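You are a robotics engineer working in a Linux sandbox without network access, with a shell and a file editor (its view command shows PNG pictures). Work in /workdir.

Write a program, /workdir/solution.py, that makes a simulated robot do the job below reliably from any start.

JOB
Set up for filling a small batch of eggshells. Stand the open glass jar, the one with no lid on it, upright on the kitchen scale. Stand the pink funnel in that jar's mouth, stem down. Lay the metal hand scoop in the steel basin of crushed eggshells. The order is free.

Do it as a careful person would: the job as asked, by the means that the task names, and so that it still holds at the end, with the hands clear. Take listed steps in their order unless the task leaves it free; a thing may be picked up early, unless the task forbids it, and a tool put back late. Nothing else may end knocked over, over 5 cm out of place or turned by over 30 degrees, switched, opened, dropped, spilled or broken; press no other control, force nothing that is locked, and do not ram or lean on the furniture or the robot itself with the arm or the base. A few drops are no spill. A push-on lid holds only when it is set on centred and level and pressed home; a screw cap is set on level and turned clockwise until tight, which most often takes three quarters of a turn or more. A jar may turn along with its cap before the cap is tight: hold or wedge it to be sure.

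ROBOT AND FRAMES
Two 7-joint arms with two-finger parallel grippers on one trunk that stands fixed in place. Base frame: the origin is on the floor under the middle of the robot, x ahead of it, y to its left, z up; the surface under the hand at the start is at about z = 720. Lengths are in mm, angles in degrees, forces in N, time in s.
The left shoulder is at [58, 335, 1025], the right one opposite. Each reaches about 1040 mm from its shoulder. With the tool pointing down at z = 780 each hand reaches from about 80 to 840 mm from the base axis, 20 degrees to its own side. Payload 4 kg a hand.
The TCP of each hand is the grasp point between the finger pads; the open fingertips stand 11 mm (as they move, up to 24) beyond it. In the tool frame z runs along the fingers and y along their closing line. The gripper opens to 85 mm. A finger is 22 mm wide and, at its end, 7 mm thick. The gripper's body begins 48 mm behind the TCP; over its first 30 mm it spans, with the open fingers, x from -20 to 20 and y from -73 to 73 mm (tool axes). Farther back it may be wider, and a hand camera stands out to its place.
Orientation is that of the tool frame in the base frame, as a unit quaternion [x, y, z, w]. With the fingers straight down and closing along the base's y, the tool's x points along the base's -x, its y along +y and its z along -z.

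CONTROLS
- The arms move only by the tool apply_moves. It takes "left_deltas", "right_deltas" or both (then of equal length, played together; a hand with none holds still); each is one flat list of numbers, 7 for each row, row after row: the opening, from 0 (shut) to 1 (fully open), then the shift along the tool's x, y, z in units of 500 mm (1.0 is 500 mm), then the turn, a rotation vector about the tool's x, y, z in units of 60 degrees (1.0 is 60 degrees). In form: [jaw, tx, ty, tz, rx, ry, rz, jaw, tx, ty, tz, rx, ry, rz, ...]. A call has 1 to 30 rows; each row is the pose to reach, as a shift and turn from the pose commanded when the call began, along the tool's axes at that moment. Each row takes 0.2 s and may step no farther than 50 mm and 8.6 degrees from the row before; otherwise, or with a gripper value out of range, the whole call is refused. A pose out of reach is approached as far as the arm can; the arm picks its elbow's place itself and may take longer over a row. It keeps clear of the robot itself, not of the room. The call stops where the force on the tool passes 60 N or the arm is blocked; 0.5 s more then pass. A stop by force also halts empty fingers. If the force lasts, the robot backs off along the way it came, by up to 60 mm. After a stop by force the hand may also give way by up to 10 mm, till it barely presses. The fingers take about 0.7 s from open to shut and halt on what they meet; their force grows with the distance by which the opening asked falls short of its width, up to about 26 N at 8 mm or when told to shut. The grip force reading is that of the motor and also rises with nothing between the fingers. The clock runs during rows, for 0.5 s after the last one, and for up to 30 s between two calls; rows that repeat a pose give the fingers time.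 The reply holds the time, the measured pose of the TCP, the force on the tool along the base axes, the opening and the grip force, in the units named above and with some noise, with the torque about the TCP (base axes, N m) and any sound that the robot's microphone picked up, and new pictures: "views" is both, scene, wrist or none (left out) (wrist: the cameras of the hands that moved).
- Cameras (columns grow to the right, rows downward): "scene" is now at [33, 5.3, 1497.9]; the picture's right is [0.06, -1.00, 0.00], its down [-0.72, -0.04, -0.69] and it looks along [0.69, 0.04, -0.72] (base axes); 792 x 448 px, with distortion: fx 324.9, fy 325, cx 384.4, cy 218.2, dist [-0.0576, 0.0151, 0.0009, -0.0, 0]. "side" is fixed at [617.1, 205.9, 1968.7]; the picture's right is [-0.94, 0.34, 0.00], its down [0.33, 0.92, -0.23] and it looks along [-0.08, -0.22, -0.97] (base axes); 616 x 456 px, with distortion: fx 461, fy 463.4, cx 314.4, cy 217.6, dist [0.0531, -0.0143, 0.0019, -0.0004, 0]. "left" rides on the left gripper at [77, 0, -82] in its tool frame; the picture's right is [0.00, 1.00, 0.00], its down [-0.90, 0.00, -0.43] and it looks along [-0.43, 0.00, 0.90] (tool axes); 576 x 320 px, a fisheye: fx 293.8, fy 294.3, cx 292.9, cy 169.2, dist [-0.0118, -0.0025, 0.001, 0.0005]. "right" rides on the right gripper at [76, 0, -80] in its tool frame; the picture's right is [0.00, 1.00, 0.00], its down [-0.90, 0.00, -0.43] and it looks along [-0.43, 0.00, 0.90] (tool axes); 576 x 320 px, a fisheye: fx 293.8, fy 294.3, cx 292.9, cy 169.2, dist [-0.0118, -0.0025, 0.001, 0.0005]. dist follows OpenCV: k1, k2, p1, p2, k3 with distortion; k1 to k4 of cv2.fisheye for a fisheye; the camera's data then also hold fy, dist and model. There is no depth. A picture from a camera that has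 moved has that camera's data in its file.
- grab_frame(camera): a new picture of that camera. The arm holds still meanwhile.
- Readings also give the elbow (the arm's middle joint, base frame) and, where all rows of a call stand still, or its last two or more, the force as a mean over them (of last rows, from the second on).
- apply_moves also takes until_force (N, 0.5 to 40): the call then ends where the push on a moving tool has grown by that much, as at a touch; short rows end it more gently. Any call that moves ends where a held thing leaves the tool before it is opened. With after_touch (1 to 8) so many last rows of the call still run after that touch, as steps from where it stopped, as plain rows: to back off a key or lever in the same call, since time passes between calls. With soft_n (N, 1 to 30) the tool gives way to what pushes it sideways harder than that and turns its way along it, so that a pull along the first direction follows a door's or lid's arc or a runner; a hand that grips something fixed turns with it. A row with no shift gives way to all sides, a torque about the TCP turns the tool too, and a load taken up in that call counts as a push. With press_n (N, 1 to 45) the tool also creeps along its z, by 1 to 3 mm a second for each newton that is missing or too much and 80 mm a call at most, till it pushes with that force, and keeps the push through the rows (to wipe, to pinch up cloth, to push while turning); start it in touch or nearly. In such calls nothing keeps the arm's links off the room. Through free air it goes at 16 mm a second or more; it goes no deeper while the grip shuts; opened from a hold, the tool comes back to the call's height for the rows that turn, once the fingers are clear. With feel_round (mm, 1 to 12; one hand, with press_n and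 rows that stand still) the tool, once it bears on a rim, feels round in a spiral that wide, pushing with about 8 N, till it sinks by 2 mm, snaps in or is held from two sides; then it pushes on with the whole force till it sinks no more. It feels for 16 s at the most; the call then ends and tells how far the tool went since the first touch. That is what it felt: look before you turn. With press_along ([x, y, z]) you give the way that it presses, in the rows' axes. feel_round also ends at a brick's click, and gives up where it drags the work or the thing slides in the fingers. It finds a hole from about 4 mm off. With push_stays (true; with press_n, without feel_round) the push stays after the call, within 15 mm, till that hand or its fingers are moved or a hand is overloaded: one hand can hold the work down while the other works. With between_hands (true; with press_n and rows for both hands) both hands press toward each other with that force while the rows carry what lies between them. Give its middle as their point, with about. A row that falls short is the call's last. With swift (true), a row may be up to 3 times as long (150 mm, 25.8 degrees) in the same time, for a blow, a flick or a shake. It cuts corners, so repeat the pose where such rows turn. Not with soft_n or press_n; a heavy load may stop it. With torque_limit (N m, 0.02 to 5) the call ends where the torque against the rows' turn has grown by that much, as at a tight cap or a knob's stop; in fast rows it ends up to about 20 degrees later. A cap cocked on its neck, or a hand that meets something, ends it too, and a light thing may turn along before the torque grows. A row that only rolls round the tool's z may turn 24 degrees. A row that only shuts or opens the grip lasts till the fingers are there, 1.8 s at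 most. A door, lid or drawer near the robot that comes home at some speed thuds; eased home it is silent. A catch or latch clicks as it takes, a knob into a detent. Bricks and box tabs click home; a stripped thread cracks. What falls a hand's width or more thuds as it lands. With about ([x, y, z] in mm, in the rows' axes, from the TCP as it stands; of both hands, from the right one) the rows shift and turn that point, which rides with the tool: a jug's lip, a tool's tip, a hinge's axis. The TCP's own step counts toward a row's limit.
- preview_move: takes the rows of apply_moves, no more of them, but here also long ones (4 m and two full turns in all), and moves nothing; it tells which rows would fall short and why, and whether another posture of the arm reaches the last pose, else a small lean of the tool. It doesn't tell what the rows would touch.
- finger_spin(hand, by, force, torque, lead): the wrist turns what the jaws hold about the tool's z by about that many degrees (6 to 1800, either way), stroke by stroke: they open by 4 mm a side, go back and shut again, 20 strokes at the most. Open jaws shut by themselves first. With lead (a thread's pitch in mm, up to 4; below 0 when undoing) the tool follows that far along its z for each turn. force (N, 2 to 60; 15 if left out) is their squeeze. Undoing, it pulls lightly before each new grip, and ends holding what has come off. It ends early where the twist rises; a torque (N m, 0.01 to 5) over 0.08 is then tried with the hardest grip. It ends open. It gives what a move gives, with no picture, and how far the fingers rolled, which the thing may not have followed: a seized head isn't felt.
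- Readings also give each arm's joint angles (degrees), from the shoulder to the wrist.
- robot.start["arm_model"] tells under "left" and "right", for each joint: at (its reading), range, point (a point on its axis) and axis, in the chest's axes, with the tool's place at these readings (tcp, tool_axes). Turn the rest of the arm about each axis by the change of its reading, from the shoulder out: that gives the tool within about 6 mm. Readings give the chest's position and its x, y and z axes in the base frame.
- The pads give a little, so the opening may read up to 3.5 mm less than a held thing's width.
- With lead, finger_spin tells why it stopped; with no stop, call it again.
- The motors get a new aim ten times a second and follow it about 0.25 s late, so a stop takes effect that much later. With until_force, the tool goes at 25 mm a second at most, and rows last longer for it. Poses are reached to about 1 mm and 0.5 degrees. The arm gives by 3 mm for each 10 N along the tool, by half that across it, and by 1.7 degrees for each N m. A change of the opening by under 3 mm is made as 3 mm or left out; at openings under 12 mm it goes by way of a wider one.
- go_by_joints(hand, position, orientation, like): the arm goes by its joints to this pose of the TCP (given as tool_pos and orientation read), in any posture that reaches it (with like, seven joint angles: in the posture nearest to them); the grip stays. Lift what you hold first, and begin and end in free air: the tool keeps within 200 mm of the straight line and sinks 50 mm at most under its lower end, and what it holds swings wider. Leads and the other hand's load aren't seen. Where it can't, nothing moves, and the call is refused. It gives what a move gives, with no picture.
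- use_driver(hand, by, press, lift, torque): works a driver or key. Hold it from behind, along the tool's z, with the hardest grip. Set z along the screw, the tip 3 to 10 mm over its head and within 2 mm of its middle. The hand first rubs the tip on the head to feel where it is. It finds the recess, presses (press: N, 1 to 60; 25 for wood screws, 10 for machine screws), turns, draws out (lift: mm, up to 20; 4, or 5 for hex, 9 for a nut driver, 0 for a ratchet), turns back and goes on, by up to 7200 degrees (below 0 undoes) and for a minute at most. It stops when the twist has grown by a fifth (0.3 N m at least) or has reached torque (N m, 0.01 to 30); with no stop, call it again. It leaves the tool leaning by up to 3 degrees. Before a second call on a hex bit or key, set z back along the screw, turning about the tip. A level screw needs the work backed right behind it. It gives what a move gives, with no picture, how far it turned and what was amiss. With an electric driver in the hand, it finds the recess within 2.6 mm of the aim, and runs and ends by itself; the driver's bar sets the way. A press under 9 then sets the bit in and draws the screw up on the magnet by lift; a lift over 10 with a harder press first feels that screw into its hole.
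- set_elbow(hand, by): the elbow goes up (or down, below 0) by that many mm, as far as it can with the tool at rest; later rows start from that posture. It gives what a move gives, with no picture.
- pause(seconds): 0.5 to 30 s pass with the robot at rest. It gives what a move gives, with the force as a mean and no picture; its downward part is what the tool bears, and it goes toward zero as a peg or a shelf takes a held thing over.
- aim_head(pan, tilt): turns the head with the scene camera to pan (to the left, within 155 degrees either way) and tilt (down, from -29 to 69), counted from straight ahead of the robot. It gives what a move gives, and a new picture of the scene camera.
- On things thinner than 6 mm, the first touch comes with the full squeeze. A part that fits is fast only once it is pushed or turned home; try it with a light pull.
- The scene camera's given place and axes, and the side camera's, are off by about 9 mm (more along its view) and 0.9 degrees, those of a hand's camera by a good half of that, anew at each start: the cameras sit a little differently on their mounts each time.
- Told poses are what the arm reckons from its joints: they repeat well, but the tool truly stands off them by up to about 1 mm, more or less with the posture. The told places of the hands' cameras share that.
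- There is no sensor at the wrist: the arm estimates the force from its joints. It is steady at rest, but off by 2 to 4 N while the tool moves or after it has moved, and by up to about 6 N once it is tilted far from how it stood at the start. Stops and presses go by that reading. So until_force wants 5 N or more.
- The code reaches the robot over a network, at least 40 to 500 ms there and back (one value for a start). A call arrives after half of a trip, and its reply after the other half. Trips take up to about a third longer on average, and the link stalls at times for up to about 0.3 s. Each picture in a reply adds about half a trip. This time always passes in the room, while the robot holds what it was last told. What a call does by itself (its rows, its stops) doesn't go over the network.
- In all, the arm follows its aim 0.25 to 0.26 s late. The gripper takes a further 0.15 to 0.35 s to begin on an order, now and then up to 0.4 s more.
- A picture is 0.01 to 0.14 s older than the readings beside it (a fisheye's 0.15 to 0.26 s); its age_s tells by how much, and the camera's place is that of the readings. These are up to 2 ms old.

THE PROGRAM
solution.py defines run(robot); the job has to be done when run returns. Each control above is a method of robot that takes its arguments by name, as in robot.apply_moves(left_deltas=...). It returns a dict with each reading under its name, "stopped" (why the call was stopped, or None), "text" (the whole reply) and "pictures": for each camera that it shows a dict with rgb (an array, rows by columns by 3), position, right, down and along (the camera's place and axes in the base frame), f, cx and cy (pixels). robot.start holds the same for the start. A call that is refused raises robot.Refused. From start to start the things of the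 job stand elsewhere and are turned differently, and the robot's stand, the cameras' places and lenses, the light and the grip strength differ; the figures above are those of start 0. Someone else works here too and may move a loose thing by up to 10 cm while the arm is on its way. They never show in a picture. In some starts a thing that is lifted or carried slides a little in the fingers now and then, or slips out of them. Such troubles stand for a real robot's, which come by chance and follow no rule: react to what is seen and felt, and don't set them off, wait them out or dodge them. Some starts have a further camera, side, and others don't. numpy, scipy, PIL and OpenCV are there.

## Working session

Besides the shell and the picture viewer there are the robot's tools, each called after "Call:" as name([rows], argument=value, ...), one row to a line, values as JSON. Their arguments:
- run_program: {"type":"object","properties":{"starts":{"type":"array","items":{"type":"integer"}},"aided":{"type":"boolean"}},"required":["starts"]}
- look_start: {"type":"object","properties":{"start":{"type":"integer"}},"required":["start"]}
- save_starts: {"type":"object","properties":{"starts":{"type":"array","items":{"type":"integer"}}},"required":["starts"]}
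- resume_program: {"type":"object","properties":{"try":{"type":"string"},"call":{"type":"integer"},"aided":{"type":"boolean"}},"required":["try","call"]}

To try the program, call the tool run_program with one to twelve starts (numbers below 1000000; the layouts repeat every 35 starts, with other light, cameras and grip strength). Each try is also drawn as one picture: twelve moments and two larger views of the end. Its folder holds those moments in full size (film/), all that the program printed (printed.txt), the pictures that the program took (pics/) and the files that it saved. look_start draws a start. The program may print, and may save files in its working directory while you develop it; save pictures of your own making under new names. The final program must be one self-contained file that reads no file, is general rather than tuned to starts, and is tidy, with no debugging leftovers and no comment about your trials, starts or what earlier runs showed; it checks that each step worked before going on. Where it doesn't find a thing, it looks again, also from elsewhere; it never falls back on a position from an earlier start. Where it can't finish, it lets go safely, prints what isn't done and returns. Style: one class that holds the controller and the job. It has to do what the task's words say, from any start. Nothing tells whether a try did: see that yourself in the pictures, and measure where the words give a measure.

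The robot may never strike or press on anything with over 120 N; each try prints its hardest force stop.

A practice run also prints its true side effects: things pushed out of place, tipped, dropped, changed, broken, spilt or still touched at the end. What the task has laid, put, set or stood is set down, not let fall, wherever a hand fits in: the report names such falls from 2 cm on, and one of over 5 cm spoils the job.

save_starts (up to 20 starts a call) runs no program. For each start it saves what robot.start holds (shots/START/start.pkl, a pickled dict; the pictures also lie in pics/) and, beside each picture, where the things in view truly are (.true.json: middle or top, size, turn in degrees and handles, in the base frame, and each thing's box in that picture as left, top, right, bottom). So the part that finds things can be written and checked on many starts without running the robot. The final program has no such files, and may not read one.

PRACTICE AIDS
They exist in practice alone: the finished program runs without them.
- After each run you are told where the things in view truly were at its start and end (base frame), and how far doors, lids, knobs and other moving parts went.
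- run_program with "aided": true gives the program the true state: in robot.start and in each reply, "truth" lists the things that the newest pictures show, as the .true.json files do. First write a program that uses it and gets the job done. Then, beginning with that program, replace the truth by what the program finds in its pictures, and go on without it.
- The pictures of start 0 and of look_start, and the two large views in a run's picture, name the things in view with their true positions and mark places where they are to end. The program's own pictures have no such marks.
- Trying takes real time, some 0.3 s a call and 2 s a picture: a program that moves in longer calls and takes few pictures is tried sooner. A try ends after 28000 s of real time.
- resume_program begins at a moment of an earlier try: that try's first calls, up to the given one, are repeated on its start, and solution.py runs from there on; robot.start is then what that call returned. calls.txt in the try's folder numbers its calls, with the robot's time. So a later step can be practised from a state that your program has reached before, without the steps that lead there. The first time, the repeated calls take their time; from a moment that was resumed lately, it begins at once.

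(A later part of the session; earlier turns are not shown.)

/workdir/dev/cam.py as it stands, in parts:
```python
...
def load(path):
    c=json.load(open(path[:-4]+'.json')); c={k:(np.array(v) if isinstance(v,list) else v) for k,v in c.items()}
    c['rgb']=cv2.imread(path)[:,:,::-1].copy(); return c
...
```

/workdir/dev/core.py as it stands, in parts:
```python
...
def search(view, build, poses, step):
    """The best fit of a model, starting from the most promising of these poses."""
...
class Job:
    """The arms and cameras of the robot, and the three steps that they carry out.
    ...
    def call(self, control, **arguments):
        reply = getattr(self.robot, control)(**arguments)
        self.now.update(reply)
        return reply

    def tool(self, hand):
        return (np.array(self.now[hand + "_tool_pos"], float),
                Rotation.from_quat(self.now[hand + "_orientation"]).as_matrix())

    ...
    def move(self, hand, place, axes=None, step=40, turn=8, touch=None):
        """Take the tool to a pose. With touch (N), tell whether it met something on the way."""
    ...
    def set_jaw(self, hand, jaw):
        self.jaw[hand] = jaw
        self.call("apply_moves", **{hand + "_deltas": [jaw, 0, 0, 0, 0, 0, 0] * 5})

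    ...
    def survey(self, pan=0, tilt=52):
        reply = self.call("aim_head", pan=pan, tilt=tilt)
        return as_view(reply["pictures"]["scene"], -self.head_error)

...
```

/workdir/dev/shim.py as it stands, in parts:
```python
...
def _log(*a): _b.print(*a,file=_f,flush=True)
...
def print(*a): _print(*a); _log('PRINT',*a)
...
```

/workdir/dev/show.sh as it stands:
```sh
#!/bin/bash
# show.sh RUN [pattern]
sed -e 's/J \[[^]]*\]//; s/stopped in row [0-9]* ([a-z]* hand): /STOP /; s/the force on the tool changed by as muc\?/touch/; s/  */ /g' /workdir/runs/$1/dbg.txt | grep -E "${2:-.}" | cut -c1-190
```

Call:
run_program(starts=[1001,1002,1003,1004,1005,1006,1007,1008,1009,1010,1011,1012])

```text
start 1001: the program ran to its end; ended at 196 s after 98 calls; force stops 0; side effects: none; picture: runs/018_start1001/film.png
truly, at the start (base frame, mm): strained jar middle [720.0, -342.0, 799.0], turned -77.0 degrees; kitchen scale pan top [598.0, -150.0, 738.0], turned -90.0 degrees; funnel middle [510.0, 58.0, 834.0], turned -90.0 degrees; hand scoop middle [401.0, 416.0, 741.0], turned -121.0 degrees; steel basin middle [800.0, 150.0, 773.0], turned -90.0 degrees; measuring jug middle [525.0, 70.0, 792.0], turned 0.0 degrees
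truly, at the end (base frame, mm): strained jar middle [599.0, -148.0, 817.0], turned -53.0 degrees; kitchen scale pan top [598.0, -150.0, 738.0], turned -90.0 degrees; funnel middle [594.0, -159.0, 888.0], turned -114.0 degrees; hand scoop middle [720.0, 176.0, 842.0], turned 73.0 degrees; steel basin middle [800.0, 150.0, 773.0], turned -90.0 degrees; lid middle [420.0, -510.0, 727.0], turned -90.0 degrees
truly, parts that move: kitchen scale tare button slides from 0 (shut) to 2 (open) mm: -0 at the start, -0 to -0 on the way, -0 at the end
Trouble: the jar is not seen where it was.
Done.

start 1002: the program ran to its end; ended at 179 s after 88 calls; force stops 0; side effects: none; picture: runs/018_start1002/film.png
truly, at the start (base frame, mm): strained jar middle [713.0, -331.0, 799.0], turned 157.0 degrees; kitchen scale pan top [598.0, -50.0, 738.0], turned -90.0 degrees; funnel middle [510.0, 158.0, 834.0], turned -90.0 degrees; hand scoop middle [407.0, 479.0, 741.0], turned 160.0 degrees; steel basin middle [800.0, 250.0, 773.0], turned -90.0 degrees; kitchen scale tare button middle [494.0, -105.0, 739.0], slid to -0.0 (shut 0.0, open 2.0); kitchen scale middle [580.0, -50.0, 729.0], turned -90.0 degrees; measuring jug middle [525.0, 170.0, 792.0], turned 0.0 degrees; blue canister cap middle [808.0, 26.0, 907.0], turned -87.0 degrees; plastic canister middle [812.0, -50.0, 819.0], turned -87.0 degrees
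truly, at the end (base frame, mm): strained jar middle [599.0, -48.0, 817.0], turned -177.0 degrees; kitchen scale pan top [598.0, -50.0, 738.0], turned -90.0 degrees; funnel middle [592.0, -60.0, 888.0], turned -115.0 degrees; hand scoop middle [725.0, 286.0, 841.0], turned 67.0 degrees; steel basin middle [800.0, 250.0, 773.0], turned -90.0 degrees; lid middle [420.0, -410.0, 727.0], turned -90.0 degrees
truly, parts that move: kitchen scale tare button slides from 0 (shut) to 2 (open) mm: -0 at the start, -0 to -0 on the way, -0 at the end
Done.

start 1003: the program ran to its end; ended at 217 s after 96 calls; force stops 0; side effects: none; picture: runs/018_start1003/film.png
truly, at the start (base frame, mm): strained jar middle [381.0, -308.0, 799.0], turned 137.0 degrees; kitchen scale pan top [598.0, -100.0, 738.0], turned -90.0 degrees; funnel middle [510.0, 108.0, 834.0], turned -90.0 degrees; hand scoop middle [385.0, 506.0, 741.0], turned -59.0 degrees; steel basin middle [800.0, 200.0, 773.0], turned -90.0 degrees; measuring jug middle [525.0, 120.0, 792.0], turned 0.0 degrees; kitchen scale tare button middle [494.0, -155.0, 739.0], slid to -0.0 (shut 0.0, open 2.0); kitchen scale middle [580.0, -100.0, 729.0], turned -90.0 degrees; blue canister cap middle [808.0, -24.0, 907.0], turned -87.0 degrees
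truly, at the end (base frame, mm): strained jar middle [597.0, -98.0, 817.0], turned 162.0 degrees; kitchen scale pan top [598.0, -100.0, 738.0], turned -90.0 degrees; funnel middle [590.0, -112.0, 889.0], turned -112.0 degrees; hand scoop middle [716.0, 195.0, 841.0], turned 93.0 degrees; steel basin middle [800.0, 200.0, 773.0], turned -90.0 degrees; lid middle [420.0, -460.0, 727.0], turned -90.0 degrees
truly, parts that move: kitchen scale tare button slides from 0 (shut) to 2 (open) mm: -0 at the start, -0 to -0 on the way, -0 at the end
Trouble: the jar is not seen where it was.
Done.

start 1004: the program ran to its end; ended at 227 s after 115 calls; force stops 0; side effects: none; picture: runs/018_start1004/film.png
truly, at the start (base frame, mm): strained jar middle [709.0, -256.0, 799.0], turned 142.0 degrees; kitchen scale pan top [548.0, -50.0, 738.0], turned -90.0 degrees; funnel middle [460.0, 158.0, 834.0], turned -90.0 degrees; hand scoop middle [370.0, 476.0, 741.0], turned 13.0 degrees; steel basin middle [750.0, 250.0, 773.0], turned -90.0 degrees; kitchen scale tare button middle [444.0, -105.0, 739.0], slid to -0.0 (shut 0.0, open 2.0); kitchen scale middle [530.0, -50.0, 729.0], turned -90.0 degrees; blue canister cap middle [758.0, 26.0, 907.0], turned -87.0 degrees; measuring jug middle [475.0, 170.0, 792.0], turned 0.0 degrees; plastic canister middle [762.0, -50.0, 819.0], turned -87.0 degrees
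truly, at the end (base frame, mm): strained jar middle [553.0, -49.0, 817.0], turned 167.0 degrees; kitchen scale pan top [548.0, -50.0, 738.0], turned -90.0 degrees; funnel middle [549.0, -59.0, 887.0], turned -113.0 degrees; hand scoop middle [666.0, 272.0, 841.0], turned 82.0 degrees; steel basin middle [750.0, 250.0, 773.0], turned -90.0 degrees; lid middle [370.0, -410.0, 727.0], turned -90.0 degrees; measuring jug middle [475.0, 170.0, 792.0], turned -1.0 degrees
truly, parts that move: kitchen scale tare button slides from 0 (shut) to 2 (open) mm: -0 at the start, -0 to -0 on the way, -0 at the end
Trouble: the jar is not seen where it was.
Trouble: something is in the way of the left hand.
Done.

start 1005: the program ran to its end; ended at 184 s after 88 calls; force stops 0; side effects: none; picture: runs/018_start1005/film.png
truly, at the start (base frame, mm): strained jar middle [760.0, -402.0, 799.0], turned 82.0 degrees; kitchen scale pan top [648.0, -100.0, 738.0], turned -90.0 degrees; funnel middle [560.0, 108.0, 834.0], turned -90.0 degrees; hand scoop middle [520.0, 346.0, 741.0], turned -174.0 degrees; steel basin middle [850.0, 200.0, 773.0], turned -90.0 degrees; measuring jug middle [575.0, 120.0, 792.0], turned 0.0 degrees
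truly, at the end (base frame, mm): strained jar middle [649.0, -101.0, 817.0], turned 110.0 degrees; kitchen scale pan top [648.0, -100.0, 738.0], turned -90.0 degrees; funnel middle [645.0, -111.0, 888.0], turned -111.0 degrees; hand scoop middle [763.0, 253.0, 836.0], turned -128.0 degrees; steel basin middle [850.0, 200.0, 773.0], turned -90.0 degrees; lid middle [470.0, -460.0, 727.0], turned -90.0 degrees
truly, parts that move: kitchen scale tare button slides from 0 (shut) to 2 (open) mm: -0 at the start, -0 to -0 on the way, -0 at the end
Done.

start 1006: the program ran to its end; ended at 185 s after 88 calls; force stops 0; side effects: none; picture: runs/018_start1006/film.png
truly, at the start (base frame, mm): strained jar middle [361.0, -196.0, 799.0], turned -150.0 degrees; kitchen scale pan top [598.0, -150.0, 738.0], turned -90.0 degrees; funnel middle [510.0, 58.0, 834.0], turned -90.0 degrees; hand scoop middle [457.0, 289.0, 741.0], turned 14.0 degrees; steel basin middle [800.0, 150.0, 773.0], turned -90.0 degrees; measuring jug middle [525.0, 70.0, 792.0], turned 0.0 degrees
truly, at the end (base frame, mm): strained jar middle [597.0, -149.0, 817.0], turned -155.0 degrees; kitchen scale pan top [598.0, -150.0, 738.0], turned -90.0 degrees; funnel middle [593.0, -160.0, 888.0], turned -113.0 degrees; hand scoop middle [726.0, 111.0, 844.0], turned 115.0 degrees; steel basin middle [800.0, 150.0, 773.0], turned -90.0 degrees; lid middle [420.0, -510.0, 727.0], turned -90.0 degrees
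truly, parts that move: kitchen scale tare button slides from 0 (shut) to 2 (open) mm: -0 at the start, -0 to -0 on the way, -0 at the end
Done.

start 1007: the program ran to its end; ended at 212 s after 95 calls; force stops 0; side effects: none; picture: runs/018_start1007/film.png
truly, at the start (base frame, mm): strained jar middle [526.0, -514.0, 799.0], turned 89.0 degrees; kitchen scale pan top [598.0, -100.0, 738.0], turned -90.0 degrees; funnel middle [510.0, 108.0, 834.0], turned -90.0 degrees; hand scoop middle [565.0, 514.0, 741.0], turned -37.0 degrees; steel basin middle [800.0, 200.0, 773.0], turned -90.0 degrees; measuring jug middle [525.0, 120.0, 792.0], turned 0.0 degrees; kitchen scale tare button middle [494.0, -155.0, 739.0], slid to -0.0 (shut 0.0, open 2.0)
truly, at the end (base frame, mm): strained jar middle [598.0, -99.0, 817.0], turned 133.0 degrees; kitchen scale pan top [598.0, -100.0, 738.0], turned -90.0 degrees; funnel middle [590.0, -111.0, 889.0], turned -114.0 degrees; hand scoop middle [733.0, 246.0, 840.0], turned -125.0 degrees; steel basin middle [800.0, 200.0, 773.0], turned -90.0 degrees; lid middle [420.0, -460.0, 727.0], turned -90.0 degrees
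truly, parts that move: kitchen scale tare button slides from 0 (shut) to 2 (open) mm: -0 at the start, -0 to -0 on the way, -0 at the end
Done.

start 1008: the program ran to its end; ended at 190 s after 97 calls; force stops 0; side effects: none; picture: runs/018_start1008/film.png
truly, at the start (base frame, mm): strained jar middle [499.0, -201.0, 799.0], turned -86.0 degrees; kitchen scale pan top [598.0, -50.0, 738.0], turned -90.0 degrees; funnel middle [510.0, 158.0, 834.0], turned -90.0 degrees; hand scoop middle [426.0, 348.0, 741.0], turned -16.0 degrees; steel basin middle [800.0, 250.0, 773.0], turned -90.0 degrees; measuring jug middle [525.0, 170.0, 792.0], turned 0.0 degrees; kitchen scale tare button middle [494.0, -105.0, 739.0], slid to -0.0 (shut 0.0, open 2.0); kitchen scale middle [580.0, -50.0, 729.0], turned -90.0 degrees; blue canister cap middle [808.0, 26.0, 907.0], turned -87.0 degrees
truly, at the end (base frame, mm): strained jar middle [601.0, -43.0, 817.0], turned -69.0 degrees; kitchen scale pan top [598.0, -50.0, 738.0], turned -90.0 degrees; funnel middle [595.0, -52.0, 888.0], turned -114.0 degrees; hand scoop middle [725.0, 222.0, 842.0], turned 110.0 degrees; steel basin middle [800.0, 250.0, 773.0], turned -90.0 degrees; lid middle [420.0, -410.0, 727.0], turned -90.0 degrees
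truly, parts that move: kitchen scale tare button slides from 0 (shut) to 2 (open) mm: -0 at the start, -0 to -0 on the way, -0 at the end
Trouble: the jar is not seen where it was.
Done.

start 1009: the program ran to its end; ended at 202 s after 87 calls; force stops 0; side effects: none; picture: runs/018_start1009/film.png
truly, at the start (base frame, mm): strained jar middle [335.0, -194.0, 799.0], turned -164.0 degrees; kitchen scale pan top [548.0, -50.0, 738.0], turned -90.0 degrees; funnel middle [460.0, 158.0, 834.0], turned -90.0 degrees; hand scoop middle [352.0, 552.0, 741.0], turned -174.0 degrees; steel basin middle [750.0, 250.0, 773.0], turned -90.0 degrees; white bottle cap middle [781.0, 543.0, 1099.0], turned -46.0 degrees; measuring jug middle [475.0, 170.0, 792.0], turned 0.0 degrees; kitchen scale tare button middle [444.0, -105.0, 739.0], slid to -0.0 (shut 0.0, open 2.0); big vinegar bottle middle [781.0, 543.0, 913.0], turned -46.0 degrees
truly, at the end (base frame, mm): strained jar middle [550.0, -52.0, 817.0], turned -161.0 degrees; kitchen scale pan top [548.0, -50.0, 738.0], turned -90.0 degrees; funnel middle [545.0, -63.0, 888.0], turned -112.0 degrees; hand scoop middle [671.0, 268.0, 841.0], turned 83.0 degrees; steel basin middle [750.0, 250.0, 773.0], turned -90.0 degrees; lid middle [370.0, -410.0, 727.0], turned -90.0 degrees; measuring jug middle [475.0, 170.0, 792.0], turned -1.0 degrees
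truly, parts that move: kitchen scale tare button slides from 0 (shut) to 2 (open) mm: -0 at the start, -0 to -0 on the way, -0 at the end
Done.

start 1010: the program ran to its end; ended at 181 s after 87 calls; force stops 0; side effects: none; picture: runs/018_start1010/film.png
truly, at the start (base frame, mm): strained jar middle [353.0, -258.0, 799.0], turned -51.0 degrees; kitchen scale pan top [548.0, -50.0, 738.0], turned -90.0 degrees; funnel middle [460.0, 158.0, 834.0], turned -90.0 degrees; hand scoop middle [410.0, 505.0, 741.0], turned 120.0 degrees; steel basin middle [750.0, 250.0, 773.0], turned -90.0 degrees; measuring jug middle [475.0, 170.0, 792.0], turned 0.0 degrees; blue canister cap middle [758.0, 26.0, 907.0], turned -87.0 degrees; kitchen scale tare button middle [444.0, -105.0, 739.0], slid to -0.0 (shut 0.0, open 2.0)
truly, at the end (base frame, mm): strained jar middle [548.0, -45.0, 817.0], turned -36.0 degrees; kitchen scale pan top [548.0, -50.0, 738.0], turned -90.0 degrees; funnel middle [542.0, -56.0, 888.0], turned -114.0 degrees; hand scoop middle [672.0, 261.0, 842.0], turned 79.0 degrees; steel basin middle [750.0, 250.0, 773.0], turned -90.0 degrees; lid middle [370.0, -410.0, 727.0], turned -90.0 degrees; measuring jug middle [475.0, 171.0, 792.0], turned -2.0 degrees
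truly, parts that move: kitchen scale tare button slides from 0 (shut) to 2 (open) mm: -0 at the start, -0 to -0 on the way, -0 at the end
Done.

start 1011: the program ran to its end; ended at 201 s after 89 calls; force stops 0; side effects: none; picture: runs/018_start1011/film.png
truly, at the start (base frame, mm): strained jar middle [672.0, -263.0, 799.0], turned 89.0 degrees; kitchen scale pan top [598.0, -50.0, 738.0], turned -90.0 degrees; funnel middle [510.0, 158.0, 834.0], turned -90.0 degrees; hand scoop middle [399.0, 499.0, 741.0], turned -91.0 degrees; steel basin middle [800.0, 250.0, 773.0], turned -90.0 degrees; measuring jug middle [525.0, 170.0, 792.0], turned 0.0 degrees; kitchen scale tare button middle [494.0, -105.0, 739.0], slid to -0.0 (shut 0.0, open 2.0); kitchen scale middle [580.0, -50.0, 729.0], turned -90.0 degrees; blue canister cap middle [808.0, 26.0, 907.0], turned -87.0 degrees
truly, at the end (base frame, mm): strained jar middle [605.0, -49.0, 817.0], turned 111.0 degrees; kitchen scale pan top [598.0, -50.0, 738.0], turned -90.0 degrees; funnel middle [600.0, -56.0, 887.0], turned -115.0 degrees; hand scoop middle [717.0, 267.0, 839.0], turned 82.0 degrees; steel basin middle [800.0, 250.0, 773.0], turned -90.0 degrees; lid middle [420.0, -410.0, 727.0], turned -90.0 degrees
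truly, parts that move: kitchen scale tare button slides from 0 (shut) to 2 (open) mm: -0 at the start, -0 to -0 on the way, -0 at the end
Done.

start 1012: the program ran to its end; ended at 201 s after 89 calls; force stops 0; side effects: none; picture: runs/018_start1012/film.png
truly, at the start (base frame, mm): strained jar middle [581.0, -299.0, 799.0], turned 115.0 degrees; kitchen scale pan top [548.0, -50.0, 738.0], turned -90.0 degrees; funnel middle [460.0, 158.0, 834.0], turned -90.0 degrees; hand scoop middle [384.0, 486.0, 741.0], turned 43.0 degrees; steel basin middle [750.0, 250.0, 773.0], turned -90.0 degrees; measuring jug middle [475.0, 170.0, 792.0], turned 0.0 degrees; kitchen scale tare button middle [444.0, -105.0, 739.0], slid to -0.0 (shut 0.0, open 2.0)
truly, at the end (base frame, mm): strained jar middle [555.0, -50.0, 817.0], turned 140.0 degrees; kitchen scale pan top [548.0, -50.0, 738.0], turned -90.0 degrees; funnel middle [551.0, -57.0, 887.0], turned -114.0 degrees; hand scoop middle [668.0, 268.0, 841.0], turned 81.0 degrees; steel basin middle [750.0, 250.0, 773.0], turned -90.0 degrees; lid middle [370.0, -410.0, 727.0], turned -90.0 degrees; measuring jug middle [475.0, 171.0, 792.0], turned -2.0 degrees
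truly, parts that move: kitchen scale tare button slides from 0 (shut) to 2 (open) mm: -0 at the start, -0 to -0 on the way, -0 at the end
Done.
```

```bash
cd /workdir && grep -n -i "stop" runs/018_start1004/calls.txt | cut -c1-220 | head; sed -n 74,86p runs/018_start1004/calls.txt | cut -c1-200; ls runs/018_start1004/pics | grep "left.png" | tr '\n' ' '
cd dev; cat > drop.py <<'EOF'

# ---- practice only: let go on purpose at a given carry leg, at a given place
_carry=Job.carry; _legs=[0]
def _c(self,hand,place,*a,**k):
    _carry(self,hand,place,*a,**k)
    if self.load[hand]['name']==DROP[0]:
        _legs[0]+=1
        if _legs[0]==DROP[1]:
            if len(DROP)>3: self.move(hand,DROP[3](self,self.tool(hand)[0]),step=20)
            self.set_jaw(hand,DROP[2]); self.call('pause',seconds=2); self.survey(); _log('DROPPED',_truth.get({'funnel':'funnel','scoop':'hand scoop','jar':'strained jar'}[DROP[0]])); self.load[hand]=None; raise RuntimeError('dropped on purpose')
Job.carry=_c
Job.ATTEMPTS=3
EOF
(cat core.py shim.py drop.py; echo "DROP=('jar',1,1.0,lambda s,p: at_height(s.pan[:3]+[-20,-84-np.random.uniform(5,40),0],p[2]))") > ../solution.py
```

```text
74 144.6 s apply_moves
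75 144.7 s grab_frame
76 149.6 s apply_moves
77 151.1 s apply_moves
78 151.2 s grab_frame
79 153.1 s apply_moves
80 154.2 s apply_moves
81 155.7 s apply_moves
82 156.7 s apply_moves
83 159.3 s apply_moves
84 160.3 s apply_moves
85 162.0 s apply_moves
86 164.3 s apply_moves
000_left.png 085_left.png 090_left.png 092_left.png 096_left.png 110_left.png 112_left.png 116_left.png 118_left.png 
```

Call:
run_program(starts=[3,9,13], aided=true)

```text
start 3: the program ran to its end; ended at 166 s after 86 calls; force stops 0; side effects: strained jar tipped; strained jar was dropped, not set down; strained jar was let fall 6 cm into its place; picture: runs/019_start3/film.png
truly, at the start (base frame, mm): strained jar middle [581.0, -321.0, 799.0], turned -65.0 degrees; kitchen scale pan top [598.0, -100.0, 738.0], turned -90.0 degrees; funnel middle [510.0, 108.0, 834.0], turned -90.0 degrees; hand scoop middle [381.0, 445.0, 741.0], turned -78.0 degrees; steel basin middle [800.0, 200.0, 773.0], turned -90.0 degrees; measuring jug middle [525.0, 120.0, 792.0], turned 0.0 degrees
truly, at the end (base frame, mm): strained jar middle [558.0, -324.0, 767.0], turned -9.0 degrees; kitchen scale pan top [598.0, -100.0, 738.0], turned -90.0 degrees; funnel middle [510.0, 108.0, 834.0], turned -90.0 degrees; hand scoop middle [729.0, 232.0, 843.0], turned -113.0 degrees; steel basin middle [800.0, 200.0, 773.0], turned -90.0 degrees; lid middle [420.0, -460.0, 727.0], turned -90.0 degrees
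truly, parts that move: kitchen scale tare button slides from 0 (shut) to 2 (open) mm: -0 at the start, -0 to -0 on the way, -0 at the end
Trouble: dropped on purpose.
Trouble: the jar is not to be seen.
Trouble: the jar is not to be seen.
Not done: the jar is not on the scale; the funnel is not in the jar.

start 9: the program ran to its end; ended at 186 s after 83 calls; force stops 0; side effects: strained jar tipped; strained jar was dropped, not set down; strained jar was let fall 5 cm into its place; picture: runs/019_start9/film.png
truly, at the start (base frame, mm): strained jar middle [557.0, -338.0, 799.0], turned 119.0 degrees; kitchen scale pan top [598.0, -50.0, 738.0], turned -90.0 degrees; funnel middle [510.0, 158.0, 834.0], turned -90.0 degrees; hand scoop middle [439.0, 425.0, 741.0], turned 12.0 degrees; steel basin middle [800.0, 250.0, 773.0], turned -90.0 degrees; measuring jug middle [525.0, 170.0, 792.0], turned 0.0 degrees; kitchen scale tare button middle [494.0, -105.0, 739.0], slid to -0.0 (shut 0.0, open 2.0); kitchen scale middle [580.0, -50.0, 729.0], turned -90.0 degrees
truly, at the end (base frame, mm): strained jar middle [565.0, -261.0, 767.0], turned 178.0 degrees; kitchen scale pan top [598.0, -50.0, 738.0], turned -90.0 degrees; funnel middle [510.0, 158.0, 834.0], turned -90.0 degrees; hand scoop middle [731.0, 293.0, 842.0], turned -123.0 degrees; steel basin middle [800.0, 250.0, 773.0], turned -90.0 degrees; lid middle [420.0, -410.0, 727.0], turned -90.0 degrees
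truly, parts that move: kitchen scale tare button slides from 0 (shut) to 2 (open) mm: -0 at the start, -0 to -0 on the way, -0 at the end
Trouble: the jar is not seen where it was.
Trouble: dropped on purpose.
Trouble: the jar is not to be seen.
Not done: the jar is not on the scale; the funnel is not in the jar.

start 13: the program ran to its end; ended at 165 s after 88 calls; force stops 0; side effects: strained jar tipped; strained jar was dropped, not set down; strained jar was let fall 6 cm into its place; picture: runs/019_start13/film.png
truly, at the start (base frame, mm): strained jar middle [619.0, -293.0, 799.0], turned 23.0 degrees; kitchen scale pan top [598.0, -100.0, 738.0], turned -90.0 degrees; funnel middle [510.0, 108.0, 834.0], turned -90.0 degrees; hand scoop middle [495.0, 365.0, 741.0], turned 135.0 degrees; steel basin middle [800.0, 200.0, 773.0], turned -90.0 degrees; measuring jug middle [525.0, 120.0, 792.0], turned 0.0 degrees; kitchen scale tare button middle [494.0, -155.0, 739.0], slid to -0.0 (shut 0.0, open 2.0); kitchen scale middle [580.0, -100.0, 729.0], turned -90.0 degrees; blue canister cap middle [808.0, -24.0, 907.0], turned -87.0 degrees
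truly, at the end (base frame, mm): strained jar middle [576.0, -315.0, 767.0], turned -4.0 degrees; kitchen scale pan top [598.0, -100.0, 738.0], turned -90.0 degrees; funnel middle [510.0, 108.0, 834.0], turned -90.0 degrees; hand scoop middle [720.0, 198.0, 842.0], turned 92.0 degrees; steel basin middle [800.0, 200.0, 773.0], turned -90.0 degrees; lid middle [420.0, -460.0, 727.0], turned -90.0 degrees
truly, parts that move: kitchen scale tare button slides from 0 (shut) to 2 (open) mm: -0 at the start, -0 to -0 on the way, -0 at the end
Trouble: the jar slipped from the fingers.
Trouble: dropped on purpose.
Trouble: the jar is not to be seen.
Not done: the jar is not on the scale; the funnel is not in the jar.
```

```bash
cd /workdir && for s in 3 9 13; do dev/show.sh 019_start$s | grep -B1 -A16 DROPPED | grep -v "^ \[.* o [0-9.]* $" | cut -c1-170; done
```

```text
 [21] jaw right 1.0 84.8 0.1 HELD [ -18.9 -111. -148.7] 90 700.0
DROPPED {'name': 'strained jar', 'centre': [558.0, -324.0, 767.0], 'size': [94.0, 94.0, 158.0], 'yaw': -9.0, 'tilt': 90, 'foot_top_z': [700.0, 834.0]}
PRINT Trouble: dropped on purpose.
LEFT ['jar', 'funnel', 'scoop']
FIND [28] jar radi [ 928.4 -368. 738. 0. 0. 0. ] 0.23 [558.0, -324.0, 767.0] -9.0 90
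FIND [29] jar radi [ 925.5 -365.6 738. 0. 0. 0. ] 0.22 [558.0, -324.0, 767.0] -9.0 90
FIND [32] jar fish [934.4 -9.5 720. 0. 0. 0. ] 0.19 [558.0, -324.0, 767.0] -9.0 90
FIND [34] jar fish [ 408. -458.4 720. 0. 0. 0. ] 0.29 [558.0, -324.0, 767.0] -9.0 90
FIND [36] jar fish [ 953.8 -382.2 720. 0. 0. 0. ] 0.22 [558.0, -324.0, 767.0] -9.0 90
FIND [38] jar fish [ 933.6 -369.5 738. 0. 0. 0. ] 0.29 [558.0, -324.0, 767.0] -9.0 90
 [30] jaw right 1.0 85.2 0.1 HELD [ -16.3 -112.3 -148.8] 90 700.0
DROPPED {'name': 'strained jar', 'centre': [565.0, -261.0, 767.0], 'size': [94.0, 94.0, 158.0], 'yaw': 178.0, 'tilt': 90, 'foot_top_z': [700.0, 834.0]}
PRINT Trouble: dropped on purpose.
LEFT ['jar', 'funnel', 'scoop']
FIND [37] jar radi [ 924.1 -323.3 738. 0. 0. 0. ] 0.19 [565.0, -261.0, 767.0] 178.0 90
FIND [38] jar radi [ 951.9 -335.3 720. 0. 0. 0. ] 0.19 [565.0, -261.0, 767.0] 178.0 90
FIND [41] jar fish [ 571.9 -390.5 738. 0. 0. 0. ] 0.19 [565.0, -261.0, 767.0] 178.0 90
FIND [43] jar fish [ 416.1 -407.7 720. 0. 0. 0. ] 0.29 [565.0, -261.0, 767.0] 178.0 90
FIND [45] jar fish [ 951.9 -323.4 738. 0. 0. 0. ] 0.20 [565.0, -261.0, 767.0] 178.0 90
FIND [47] jar fish [ 959.2 -339.2 720. 0. 0. 0. ] 0.23 [565.0, -261.0, 767.0] 178.0 90
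 [37] jaw right 1.0 85.1 0.0 HELD [ -2.9 -115.3 -148. ] 90 705.0
DROPPED {'name': 'strained jar', 'centre': [576.0, -315.0, 767.0], 'size': [94.0, 94.0, 158.0], 'yaw': -4.0, 'tilt': 90, 'foot_top_z': [705.0, 828.0]}
PRINT Trouble: dropped on purpose.
LEFT ['jar', 'funnel', 'scoop']
FIND [44] jar radi [508.1 -56.6 738. 0. 0. 0. ] 0.22 [576.0, -315.0, 767.0] -4.0 90
FIND [45] jar radi [656.9 -70.9 738. 0. 0. 0. ] 0.23 [576.0, -315.0, 767.0] -4.0 90
FIND [48] jar fish [ 579.8 -230.8 720. 0. 0. 0. ] 0.20 [576.0, -315.0, 767.0] -4.0 90
FIND [50] jar fish [ 409.2 -459.1 720. 0. 0. 0. ] 0.24 [576.0, -315.0, 767.0] -4.0 90
FIND [52] jar fish [ 958. -384.7 720. 0. 0. 0. ] 0.22 [576.0, -315.0, 767.0] -4.0 90
FIND [54] jar fish [ 938.8 -368.8 738. 0. 0. 0. ] 0.29 [576.0, -315.0, 767.0] -4.0 90
```

```bash
cd /workdir && python - <<'EOF'
import glob,re
for f in sorted(glob.glob('runs/01*/dbg.txt')):
    L=open(f).read().splitlines()
    for i,l in enumerate(L):
        if 'left the tool' in l:
            j=i
            while ' jaw ' not in L[j]: j-=1
            ts=[float(re.search(r' t([\d.]+)',x)[1]) for x in L[j+1:i+1] if ' to ' in x]
            k=j
            while ' to ' not in L[k]: k-=1
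            print(f.split('/')[1],l.split()[2],'leg',i-j,re.search(r'row \d+',l)[0],'prev t',re.search(r' t([\d.]+)',L[k])[1],ts,re.search(r'to (\[[^]]*\]) err (\[[^]]*\])',l).groups())
EOF
```

```text
010_start19 l leg 1 row 4 prev t 133.4 [137.6] ('[304. 306. 779.]', '[ 0.2  0.1 -0.3]')
010_start24 r leg 2 row 5 prev t 35.6 [39.3, 41.0] ('[ 548. -257.  917.]', '[74.   1.3 -0.6]')
010_start24 l leg 2 row 4 prev t 199.0 [202.9, 204.1] ('[406. 484. 925.]', '[ -0.6  -0.2 -85.1]')
014_start19 r leg 1 row 5 prev t 39.0 [42.9] ('[ 656. -371.  916.]', '[-0.6  0.  -0.8]')
014_start24 l leg 2 row 6 prev t 149.0 [152.6, 154.2] ('[393. 483. 946.]', '[  0.5  -0.1 -68.3]')
014_start24 l leg 2 row 5 prev t 187.6 [191.2, 192.5] ('[407. 482. 946.]', '[  0.2  -0.1 -91.7]')
015_start15 l leg 2 row 6 prev t 166.5 [170.3, 172.1] ('[365. 438. 946.]', '[  0.6   0.1 -72.5]')
015_start15 l leg 1 row 4 prev t 212.7 [216.3] ('[374. 423. 780.]', '[-0.2 -1.  -0.1]')
015_start15 l leg 2 row 10 prev t 257.5 [261.4, 263.8] ('[372. 426. 946.]', '[ 0.4 -0.3 -0.9]')
015_start24 l leg 1 row 4 prev t 173.4 [176.9] ('[449. 549. 779.]', '[-0.6  0.7  0.5]')
015_start34 l leg 2 row 5 prev t 163.9 [167.7, 169.2] ('[396. 413. 946.]', '[  0.    0.1 -86.4]')
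017_start107 l leg 1 row 4 prev t 164.3 [167.9] ('[476. 398. 780.]', '[-0.4  0.  -0.4]')
019_start13 r leg 1 row 5 prev t 36.5 [40.2] ('[ 617. -293.  917.]', '[ 0.3  0.5 -1.4]')
```

```bash
cd /workdir && cp dev/core.py solution.py && wc -l solution.py && cmp dev/core.py dev/core_v2.py && sed -n 1,420p dev/core.py
```

```text
833 solution.py
"""Stand the open jar on the scale, stand the pink funnel in it, lay the scoop in the basin.

Things are found by fitting outline models to pictures: roughly with the head camera,
then exactly with the camera of the hand that is to take them.
Lengths are in mm and angles in degrees. A thing's pose is (x, y, z, yaw, pitch, roll);
the tool's is a place and a matrix whose columns are its axes.
"""
import itertools
from contextlib import suppress

import cv2
import numpy as np
from scipy.spatial.transform import Rotation

TABLE = 720.0
PAN = TABLE + 18            # top of the scale
JAR_NECK = 144              # gold ring above the jar's foot
JAR_HEIGHT = 158
FUNNEL_LENGTH = 141
FUNNEL_IN_JUG = TABLE + 184     # height of the funnel's rim
FUNNEL_IN_JAR = PAN + 220
JUG_TOP = TABLE + 145
BASIN_RADIUS = 181
BASIN_TOP = TABLE + 106
HEAP_TOP = TABLE + 135
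HANDLE = TABLE + 25         # axis of the scoop's handle

UP = np.array([0.0, 0.0, 1.0])
SIDE = {"left": 1, "right": -1}
SHOULDER = {hand: np.array([60.0, 335.0 * side, 1025.0]) for hand, side in SIDE.items()}
UPPER_ARM, FOREARM, WRIST = 420.7, 314.4, 309.5
LIGHT, RED, YELLOW = range(3)   # channels of shades()


# Geometry

def spin(axis, angle):
    return Rotation.from_euler(axis, angle, degrees=True).as_matrix()


def way(angle):
    return spin("z", angle)[:, 0]


def bearing(vector):
    return np.degrees(np.arctan2(vector[1], vector[0]))


def wrap(angle):
    return (angle + 180) % 360 - 180


def span(a, b):
    """Distance seen from above."""
    return np.linalg.norm(np.asarray(a)[..., :2] - np.asarray(b)[..., :2], axis=-1)


def at_height(place, z):
    return np.array([place[0], place[1], z], float)


def pose_at(place, z):
    return np.array([place[0], place[1], z, 0, 0, 0], float)


def axes_of(poses):
    return Rotation.from_euler("ZYX", poses[..., 3:], degrees=True).as_matrix()


def tilt_of(poses):
    return np.degrees(np.arccos(np.clip(axes_of(poses)[..., 2, 2], -1, 1)))


def aim(heading, lean=0):
    """Tool axes with the fingers down and the camera toward the heading, leaning that way."""
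    return spin("z", heading) @ np.diag([1.0, -1.0, -1.0]) @ spin("y", lean)


def posture(hand, place, axes):
    """Joint angles with the elbow up, and the distance from the shoulder to the wrist."""
    arm = place - WRIST * axes[:, 2] - SHOULDER[hand]
    reach = np.linalg.norm(arm)
    elbow, inner, slope = np.degrees(np.arccos(np.clip([
        (reach ** 2 - UPPER_ARM ** 2 - FOREARM ** 2) / (2 * UPPER_ARM * FOREARM),
        (reach ** 2 + UPPER_ARM ** 2 - FOREARM ** 2) / (2 * UPPER_ARM * reach),
        arm[2] / reach], -1, 1)))
    forearm = spin("z", bearing(arm)) @ spin("y", slope - inner + elbow)
    wrist = Rotation.from_matrix(forearm.T @ axes @ spin("z", 180))
    swing, bend, roll = wrist.as_euler("ZYZ", degrees=True)
    side = SIDE[hand]
    return [-side * bearing(arm), slope - inner, 0, elbow, side * swing, bend, side * roll], reach


def strain(hand, place, axes):
    """0 for an easy tool pose, about 1 near the limits of the arm."""
    (*_, swing, bend, roll), reach = posture(hand, place, axes)
    return max((reach - 660) / 62, (330 - reach) / 65, (bend - 95) / 17, (35 - bend) / 20,
               (abs(roll) - 130) / 35, (abs(swing) - 45) / 35, 0)


def within_reach(hand, place, axes):
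    """The place, drawn toward the shoulder as far as the arm's length needs."""
    arm = place - WRIST * axes[:, 2] - SHOULDER[hand]
    spare = np.sqrt(max(710 ** 2 - arm[2] ** 2, 0)) - np.hypot(*arm[:2])
    return place + min(spare, 0) * way(bearing(arm))


# Fitting models to pictures

def shades(rgb):
    """For each pixel the logarithms of its brightness, of red / green and of green / blue."""
    log = np.log(cv2.GaussianBlur(rgb.astype(np.float32), (0, 0), 0.6) + 12)
    return np.dstack([log.mean(2), log[..., 0] - log[..., 1], log[..., 1] - log[..., 2]])


def as_view(picture, shift=0):
    return dict(picture, position=picture["position"] + shift, shades=shades(picture["rgb"]),
                axes=np.c_[picture["right"], picture["down"], picture["along"]])


def project(view, points):
    x, y, z = np.moveaxis((points - view["position"]) @ view["axes"], -1, 0)
    k = view["dist"]
    if view["model"] == "fisheye":
        radius = np.hypot(x, y) + 1e-9
        angle = np.arctan2(radius, z)
        q = angle * angle
        scale = angle * (1 + q * (k[0] + q * (k[1] + q * (k[2] + q * k[3])))) / radius
        u, v = x * scale, y * scale
    else:
        x, y = x / np.maximum(z, 1), y / np.maximum(z, 1)
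        q = x * x + y * y
        scale = 1 + np.minimum(q, 4) * (k[0] + np.minimum(q, 4) * (k[1] + k[4] * q))
        u = x * scale + 2 * k[2] * x * y + k[3] * (q + 2 * x * x)
        v = y * scale + 2 * k[3] * x * y + k[2] * (q + 2 * y * y)
    return np.stack([view["cx"] + view["f"] * u, view["cy"] + view["fy"] * v], -1)


def sample(view, points):
    """The shades seen at these points, channel first; NaN outside the picture."""
    pixels = np.clip(project(view, points), -9, 9999).astype(np.float32)
    seen = cv2.remap(view["shades"], pixels.reshape(len(points), -1, 2), None, cv2.INTER_LINEAR,
                     borderMode=cv2.BORDER_CONSTANT, borderValue=(np.nan,) * 3)
    return np.moveaxis(seen.reshape(points.shape), -1, 0)


def rate(view, model, poses):
    """How well the picture agrees with the model at each pose, up to 1.

    A model is a list of (weight, cue, points). The cue judges the shades at one, two
    or three rows of points: on a face, on both sides of an edge, or across a line.
    """
    scores = np.zeros(len(poses))
    for first in range(0, len(poses), 2000):
        some = poses[first:first + 2000]
        turned = axes_of(some).transpose(0, 2, 1)
        for weight, cue, rows in model:
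            marks = cue(*(sample(view, row @ turned + some[:, None, :3]) for row in rows))
            in_view = np.maximum(np.isfinite(marks).sum(1), 0.6 * marks.shape[1])
            scores[first:first + 2000] += weight * np.nansum(marks, 1) / in_view
    return scores / sum(part[0] for part in model)


def lattice(centre, reach, step):
    """Poses within reach of the centre; both are given for the leading coordinates only."""
    lines = [[value] for value in centre]
    for k, (far, pitch) in enumerate(zip(reach, step)):
        if far:
            lines[k] = centre[k] + pitch * np.arange(-(far // pitch), far // pitch + 1)
    return np.stack(np.meshgrid(*lines, indexing="ij"), -1).reshape(-1, len(centre))


def climb(view, model, pose, step, halvings):
    """The best pose near this one and its score."""
    offsets = lattice(np.zeros(6), step, step)
    for _ in range(halvings):
        for _ in range(8):
            scores = rate(view, model, pose + offsets)
            best = offsets[scores.argmax()]
            pose = pose + best
            if not best.any():
                break
        offsets = offsets / 2
    return pose, scores.max()


def search(view, build, poses, step):
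    """The best fit of a model, starting from the most promising of these poses."""
    rough = build(4)
    if len(poses) > 5000:
        faces = rate(view, rough[:1], poses)
        poses = poses[np.argsort(-faces)[:max(5000, len(poses) // 8)]]
    scores = rate(view, rough, poses)
    fits = []
    for _ in range(4):
        best = poses[scores.argmax()]
        fits.append(climb(view, rough, best, step, 2))
        scores[(span(poses, best) < 20) & (abs(wrap(poses[:, 3] - best[3])) < 30)] = -1
    pose, score = max(fits, key=lambda fit: fit[1])
    pixel = np.linalg.norm(pose[:3] - view["position"]) / view["f"]
    fine = build(np.clip(1.6 * pixel, 1.2, 4))
    return climb(view, fine[1:], pose, np.array(step) / 2, 4)[0], score


# Cues

def soft(value, knee):
    return value / (abs(value) + knee)


def ramp(value, low, high):
    return np.clip((value - low) / (high - low), 0, 1)


def unlike(a, b):
    return np.sqrt((a[LIGHT] - b[LIGHT]) ** 2 / 4 + ((a[RED:] - b[RED:]) ** 2).sum(0))


def warmth(shade):
    return shade[RED] + shade[YELLOW]


def teal(shade):
    return (ramp(abs(shade[RED] + 0.145), 0.265, 0.105) * ramp(shade[YELLOW], -0.06, 0)
            * ramp(shade[YELLOW], 0.5, 0.3) * ramp(shade[LIGHT], 3.8, 4.3))


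def steel(shade):
    return (ramp(warmth(shade), 0.55, 0.25) * ramp(warmth(shade), -0.3, -0.12)
            * ramp(shade[YELLOW], -0.14, -0.07) * ramp(shade[LIGHT], 3.2, 3.8))


def white(shade):
    return ramp(abs(warmth(shade)), 0.3, 0.12) * ramp(shade[LIGHT], 4.4, 5)


def pink(shade):
    return (ramp(shade[RED] - 3 * shade[YELLOW], 0.1, 0.4) * ramp(shade[YELLOW], 0.08, 0)
            * ramp(shade[RED], 0, 0.12))


def teal_edge(inside, outside):
    return soft(outside[RED] - inside[RED], 0.1)


def steel_edge(inside, outside):
    return (0.6 * soft(warmth(outside) - warmth(inside), 0.2)
            + 0.4 * soft(unlike(inside, outside), 0.2))


def pink_edge(inside, outside):
    return pink(inside) * (0.5 * (1 - pink(outside))
                           + 0.35 * soft(outside[YELLOW] - inside[YELLOW], 0.12)
                           + 0.15 * soft(unlike(inside, outside), 0.2))


def dark_edge(inside, outside, knee=0.3):
    return soft(outside[LIGHT] - inside[LIGHT], knee)


def gold_line(inside, line, outside):
    gold = [shade[YELLOW] - 1.3 * shade[RED] for shade in (inside, line, outside)]
    ridge = unlike(line, (inside + outside) / 2) - unlike(inside, outside) / 2
    return (soft(gold[1] - np.maximum(gold[0], gold[2]), 0.1) + soft(ridge, 0.1)) / 2


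# Models; gap is how far the points lie to either side of an edge

def rings(radii, z, count=48):
    angles = np.arange(count) * 2 * np.pi / count
    return np.array([np.c_[r * np.cos(angles), r * np.sin(angles), np.full(count, z)]
                     for r in radii])


def disc(radius, z):
    return np.concatenate([rings([radius], z, 14), rings([radius / 2], z, 7)], 1)


def border(corners, gap, count):
    """Points inside and outside of a line that runs anticlockwise as seen from above."""
    corners = np.array(corners, float)
    sides = np.diff(corners, axis=0)
    on = corners[:-1] + (np.arange(count)[:, None, None] + 0.5) / count * sides
    out = np.cross(sides, UP)
    out *= gap / np.linalg.norm(out, axis=1)[:, None]
    return np.array([on - out, on + out]).reshape(2, -1, 3)


def mirrored(half):
    return np.r_[half, np.array(half)[::-1] * [1, -1, 1]]


def jar_model(gap):
    """From its foot: the teal bottom and the bare gold thread, which a lid would hide."""
    return [(1, teal, disc(32, 10)),
            (1.5, teal_edge, rings([46.5 - gap, 46.5 + gap], 10)),
            (3, gold_line, rings([35.5 - gap, 38, 40.5 + gap], JAR_NECK))]


def scale_model(gap):
    """From the middle of the pan; the display takes up the near end of the top."""
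    face = [[x, y, 0] for x in range(-110, 80, 37) for y in (-65, -22, 22, 65)]
    corners = [[-127, -84, 0], [91, -84, 0], [91, 84, 0], [-127, 84, 0], [-127, -84, 0]]
    return [(1, steel, np.array([face], float)), (3, steel_edge, border(corners, gap, 14))]


def funnel_model(gap):
    """From the middle of its rim: the pink bowl, the lip and the dark throat."""
    return [(1, pink, disc(50, 0)),
            (3, pink_edge, rings([71.2 - gap, 71.2 + gap], 0, 64)),
            (1, dark_edge, rings([9 - gap, 11 + gap], -76, 16))]


def basin_model(gap):
    """From its foot: the white heap, the steel rim and the edges of both."""
    rim = BASIN_TOP - TABLE
    return [(1, white, disc(100, rim + 4)),
            (1, steel, rings([165], rim)),
            (2, steel_edge, rings([178 - gap, 178 + gap], rim)),
            (2, dark_edge, rings([150 + gap, 142 - gap], rim - 15))]


def scoop_model(gap):
    """From the middle of its length, level with the handle, which lies along +x."""
    bowl = [[22, 10, 2], [22, 37, 2], [-30, 39, 7], [-75, 38.5, 0], [-95, 32, -12],
            [-108, 10, -19]]
    handle = [[28, -6.8, 0], [50, -7.3, 0], [75, -9, 0], [100, -9.3, 0], [109, -4, 0]]
    face = ([[x, y, -5] for x in (-80, -55, -30, -5) for y in (-20, 0, 20)]
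            + [[x, 0, 0] for x in range(30, 105, 12)])
    return [(1, steel, np.array([face], float)),
            (2, steel_edge, border(mirrored(bowl), gap, 4)),
            (2, steel_edge, border(mirrored(handle), gap, 4))]


def finger_model(gap):
    """The tips of the fully open fingers in the tool frame, as the hand camera sees them."""
    share = np.linspace(0.15, 0.85, 10)[:, None]
    rows = []
    for side in (-1, 1):
        corners = np.array([[9.6, 49.8, 10], [9.6, 42.8, 10], [-9.6, 42.8, 10],
                            [-9.6, 42.8, -20]]) * [1, side, 1]
        outward = gap * np.array([[0.9, 0, 0.43], [0, -side, 0], [0, -side, 0]])
        for a, b, out in zip(corners, corners[1:], outward):
            rows.append([a + (b - a) * share - out, a + (b - a) * share + out])
    return [(1, lambda inside, outside: dark_edge(inside, outside, 1.0), np.concatenate(rows, 1))]


# For each thing: its model, the pitch of a search and the least score.
THINGS = {
    "scale": (scale_model, [10, 10, 0, 10], 0.45),
    "jar": (jar_model, [5, 5], 0.36),
    "funnel": (funnel_model, [8, 8, 8, 0, 6, 6], 0.28),
    "basin": (basin_model, [10, 10], 0.4),
    "scoop": (scoop_model, [8, 8, 0, 10, 0, 10], 0.36),
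}


def best_fit(view, name, centres, reach):
    """The likeliest pose of the thing within reach of one of the centres, and its score."""
    build, pitch, _ = THINGS[name]
    poses = np.concatenate([lattice(centre, reach, pitch) for centre in np.atleast_2d(centres)])
    return search(view, build, poses, [step / 2 if far else 0 for far, step in zip(reach, pitch)])


def find(view, name, centres, reach):
    """The pose of the thing within reach of one of the centres, or None if it is not there."""
    pose, score = best_fit(view, name, centres, reach)
    return pose if score >= THINGS[name][2] else None


def stands(view, name, pose):
    """Whether the thing is at this pose: it fits there, and nowhere round about better."""
    seen, score = best_fit(view, name, pose, [80, 80])
    return span(seen, pose) < 22 and score > 0.6 * THINGS[name][2]


class Job:
    """The arms and cameras of the robot, and the three steps that they carry out.

    A step raises RuntimeError where something is not as it should be. The hand then
    puts back what it still holds and withdraws, and the step begins with a new look.
    """

    ATTEMPTS = 10

    def __init__(self, robot):
        self.robot = robot
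        self.now = dict(robot.start)
        self.jaw = dict.fromkeys(SIDE, 1.0)
        self.load = dict.fromkeys(SIDE)
        self.mount = {hand: np.zeros(3) for hand in SIDE}
        self.fingers = {}
        for hand in SIDE:
            place, axes = self.tool(hand)
            view = as_view(robot.start["pictures"][hand], -place)
            self.fingers[hand] = dict(view, position=axes.T @ view["position"],
                                      axes=axes.T @ view["axes"])
        self.head_error = np.zeros(3)
        self.pan = self.jar = self.jug = self.basin = self.bare_heap = None
        self.funnel_straight = False
        self.missed_at = {}

    # Arms

    def call(self, control, **arguments):
        reply = getattr(self.robot, control)(**arguments)
        self.now.update(reply)
        return reply

    def tool(self, hand):
        return (np.array(self.now[hand + "_tool_pos"], float),
                Rotation.from_quat(self.now[hand + "_orientation"]).as_matrix())

    def path(self, hand, place, axes, step, turn):
        """Tool poses along a straight line, turning the way that keeps the wrist unwound."""
        def heading(place, axes):
            outward = bearing(place - WRIST * axes[:, 2] - SHOULDER[hand])
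            return outward + wrap(bearing(axes[:, 1]) + 90 - outward)

        start, start_axes = self.tool(hand)
```

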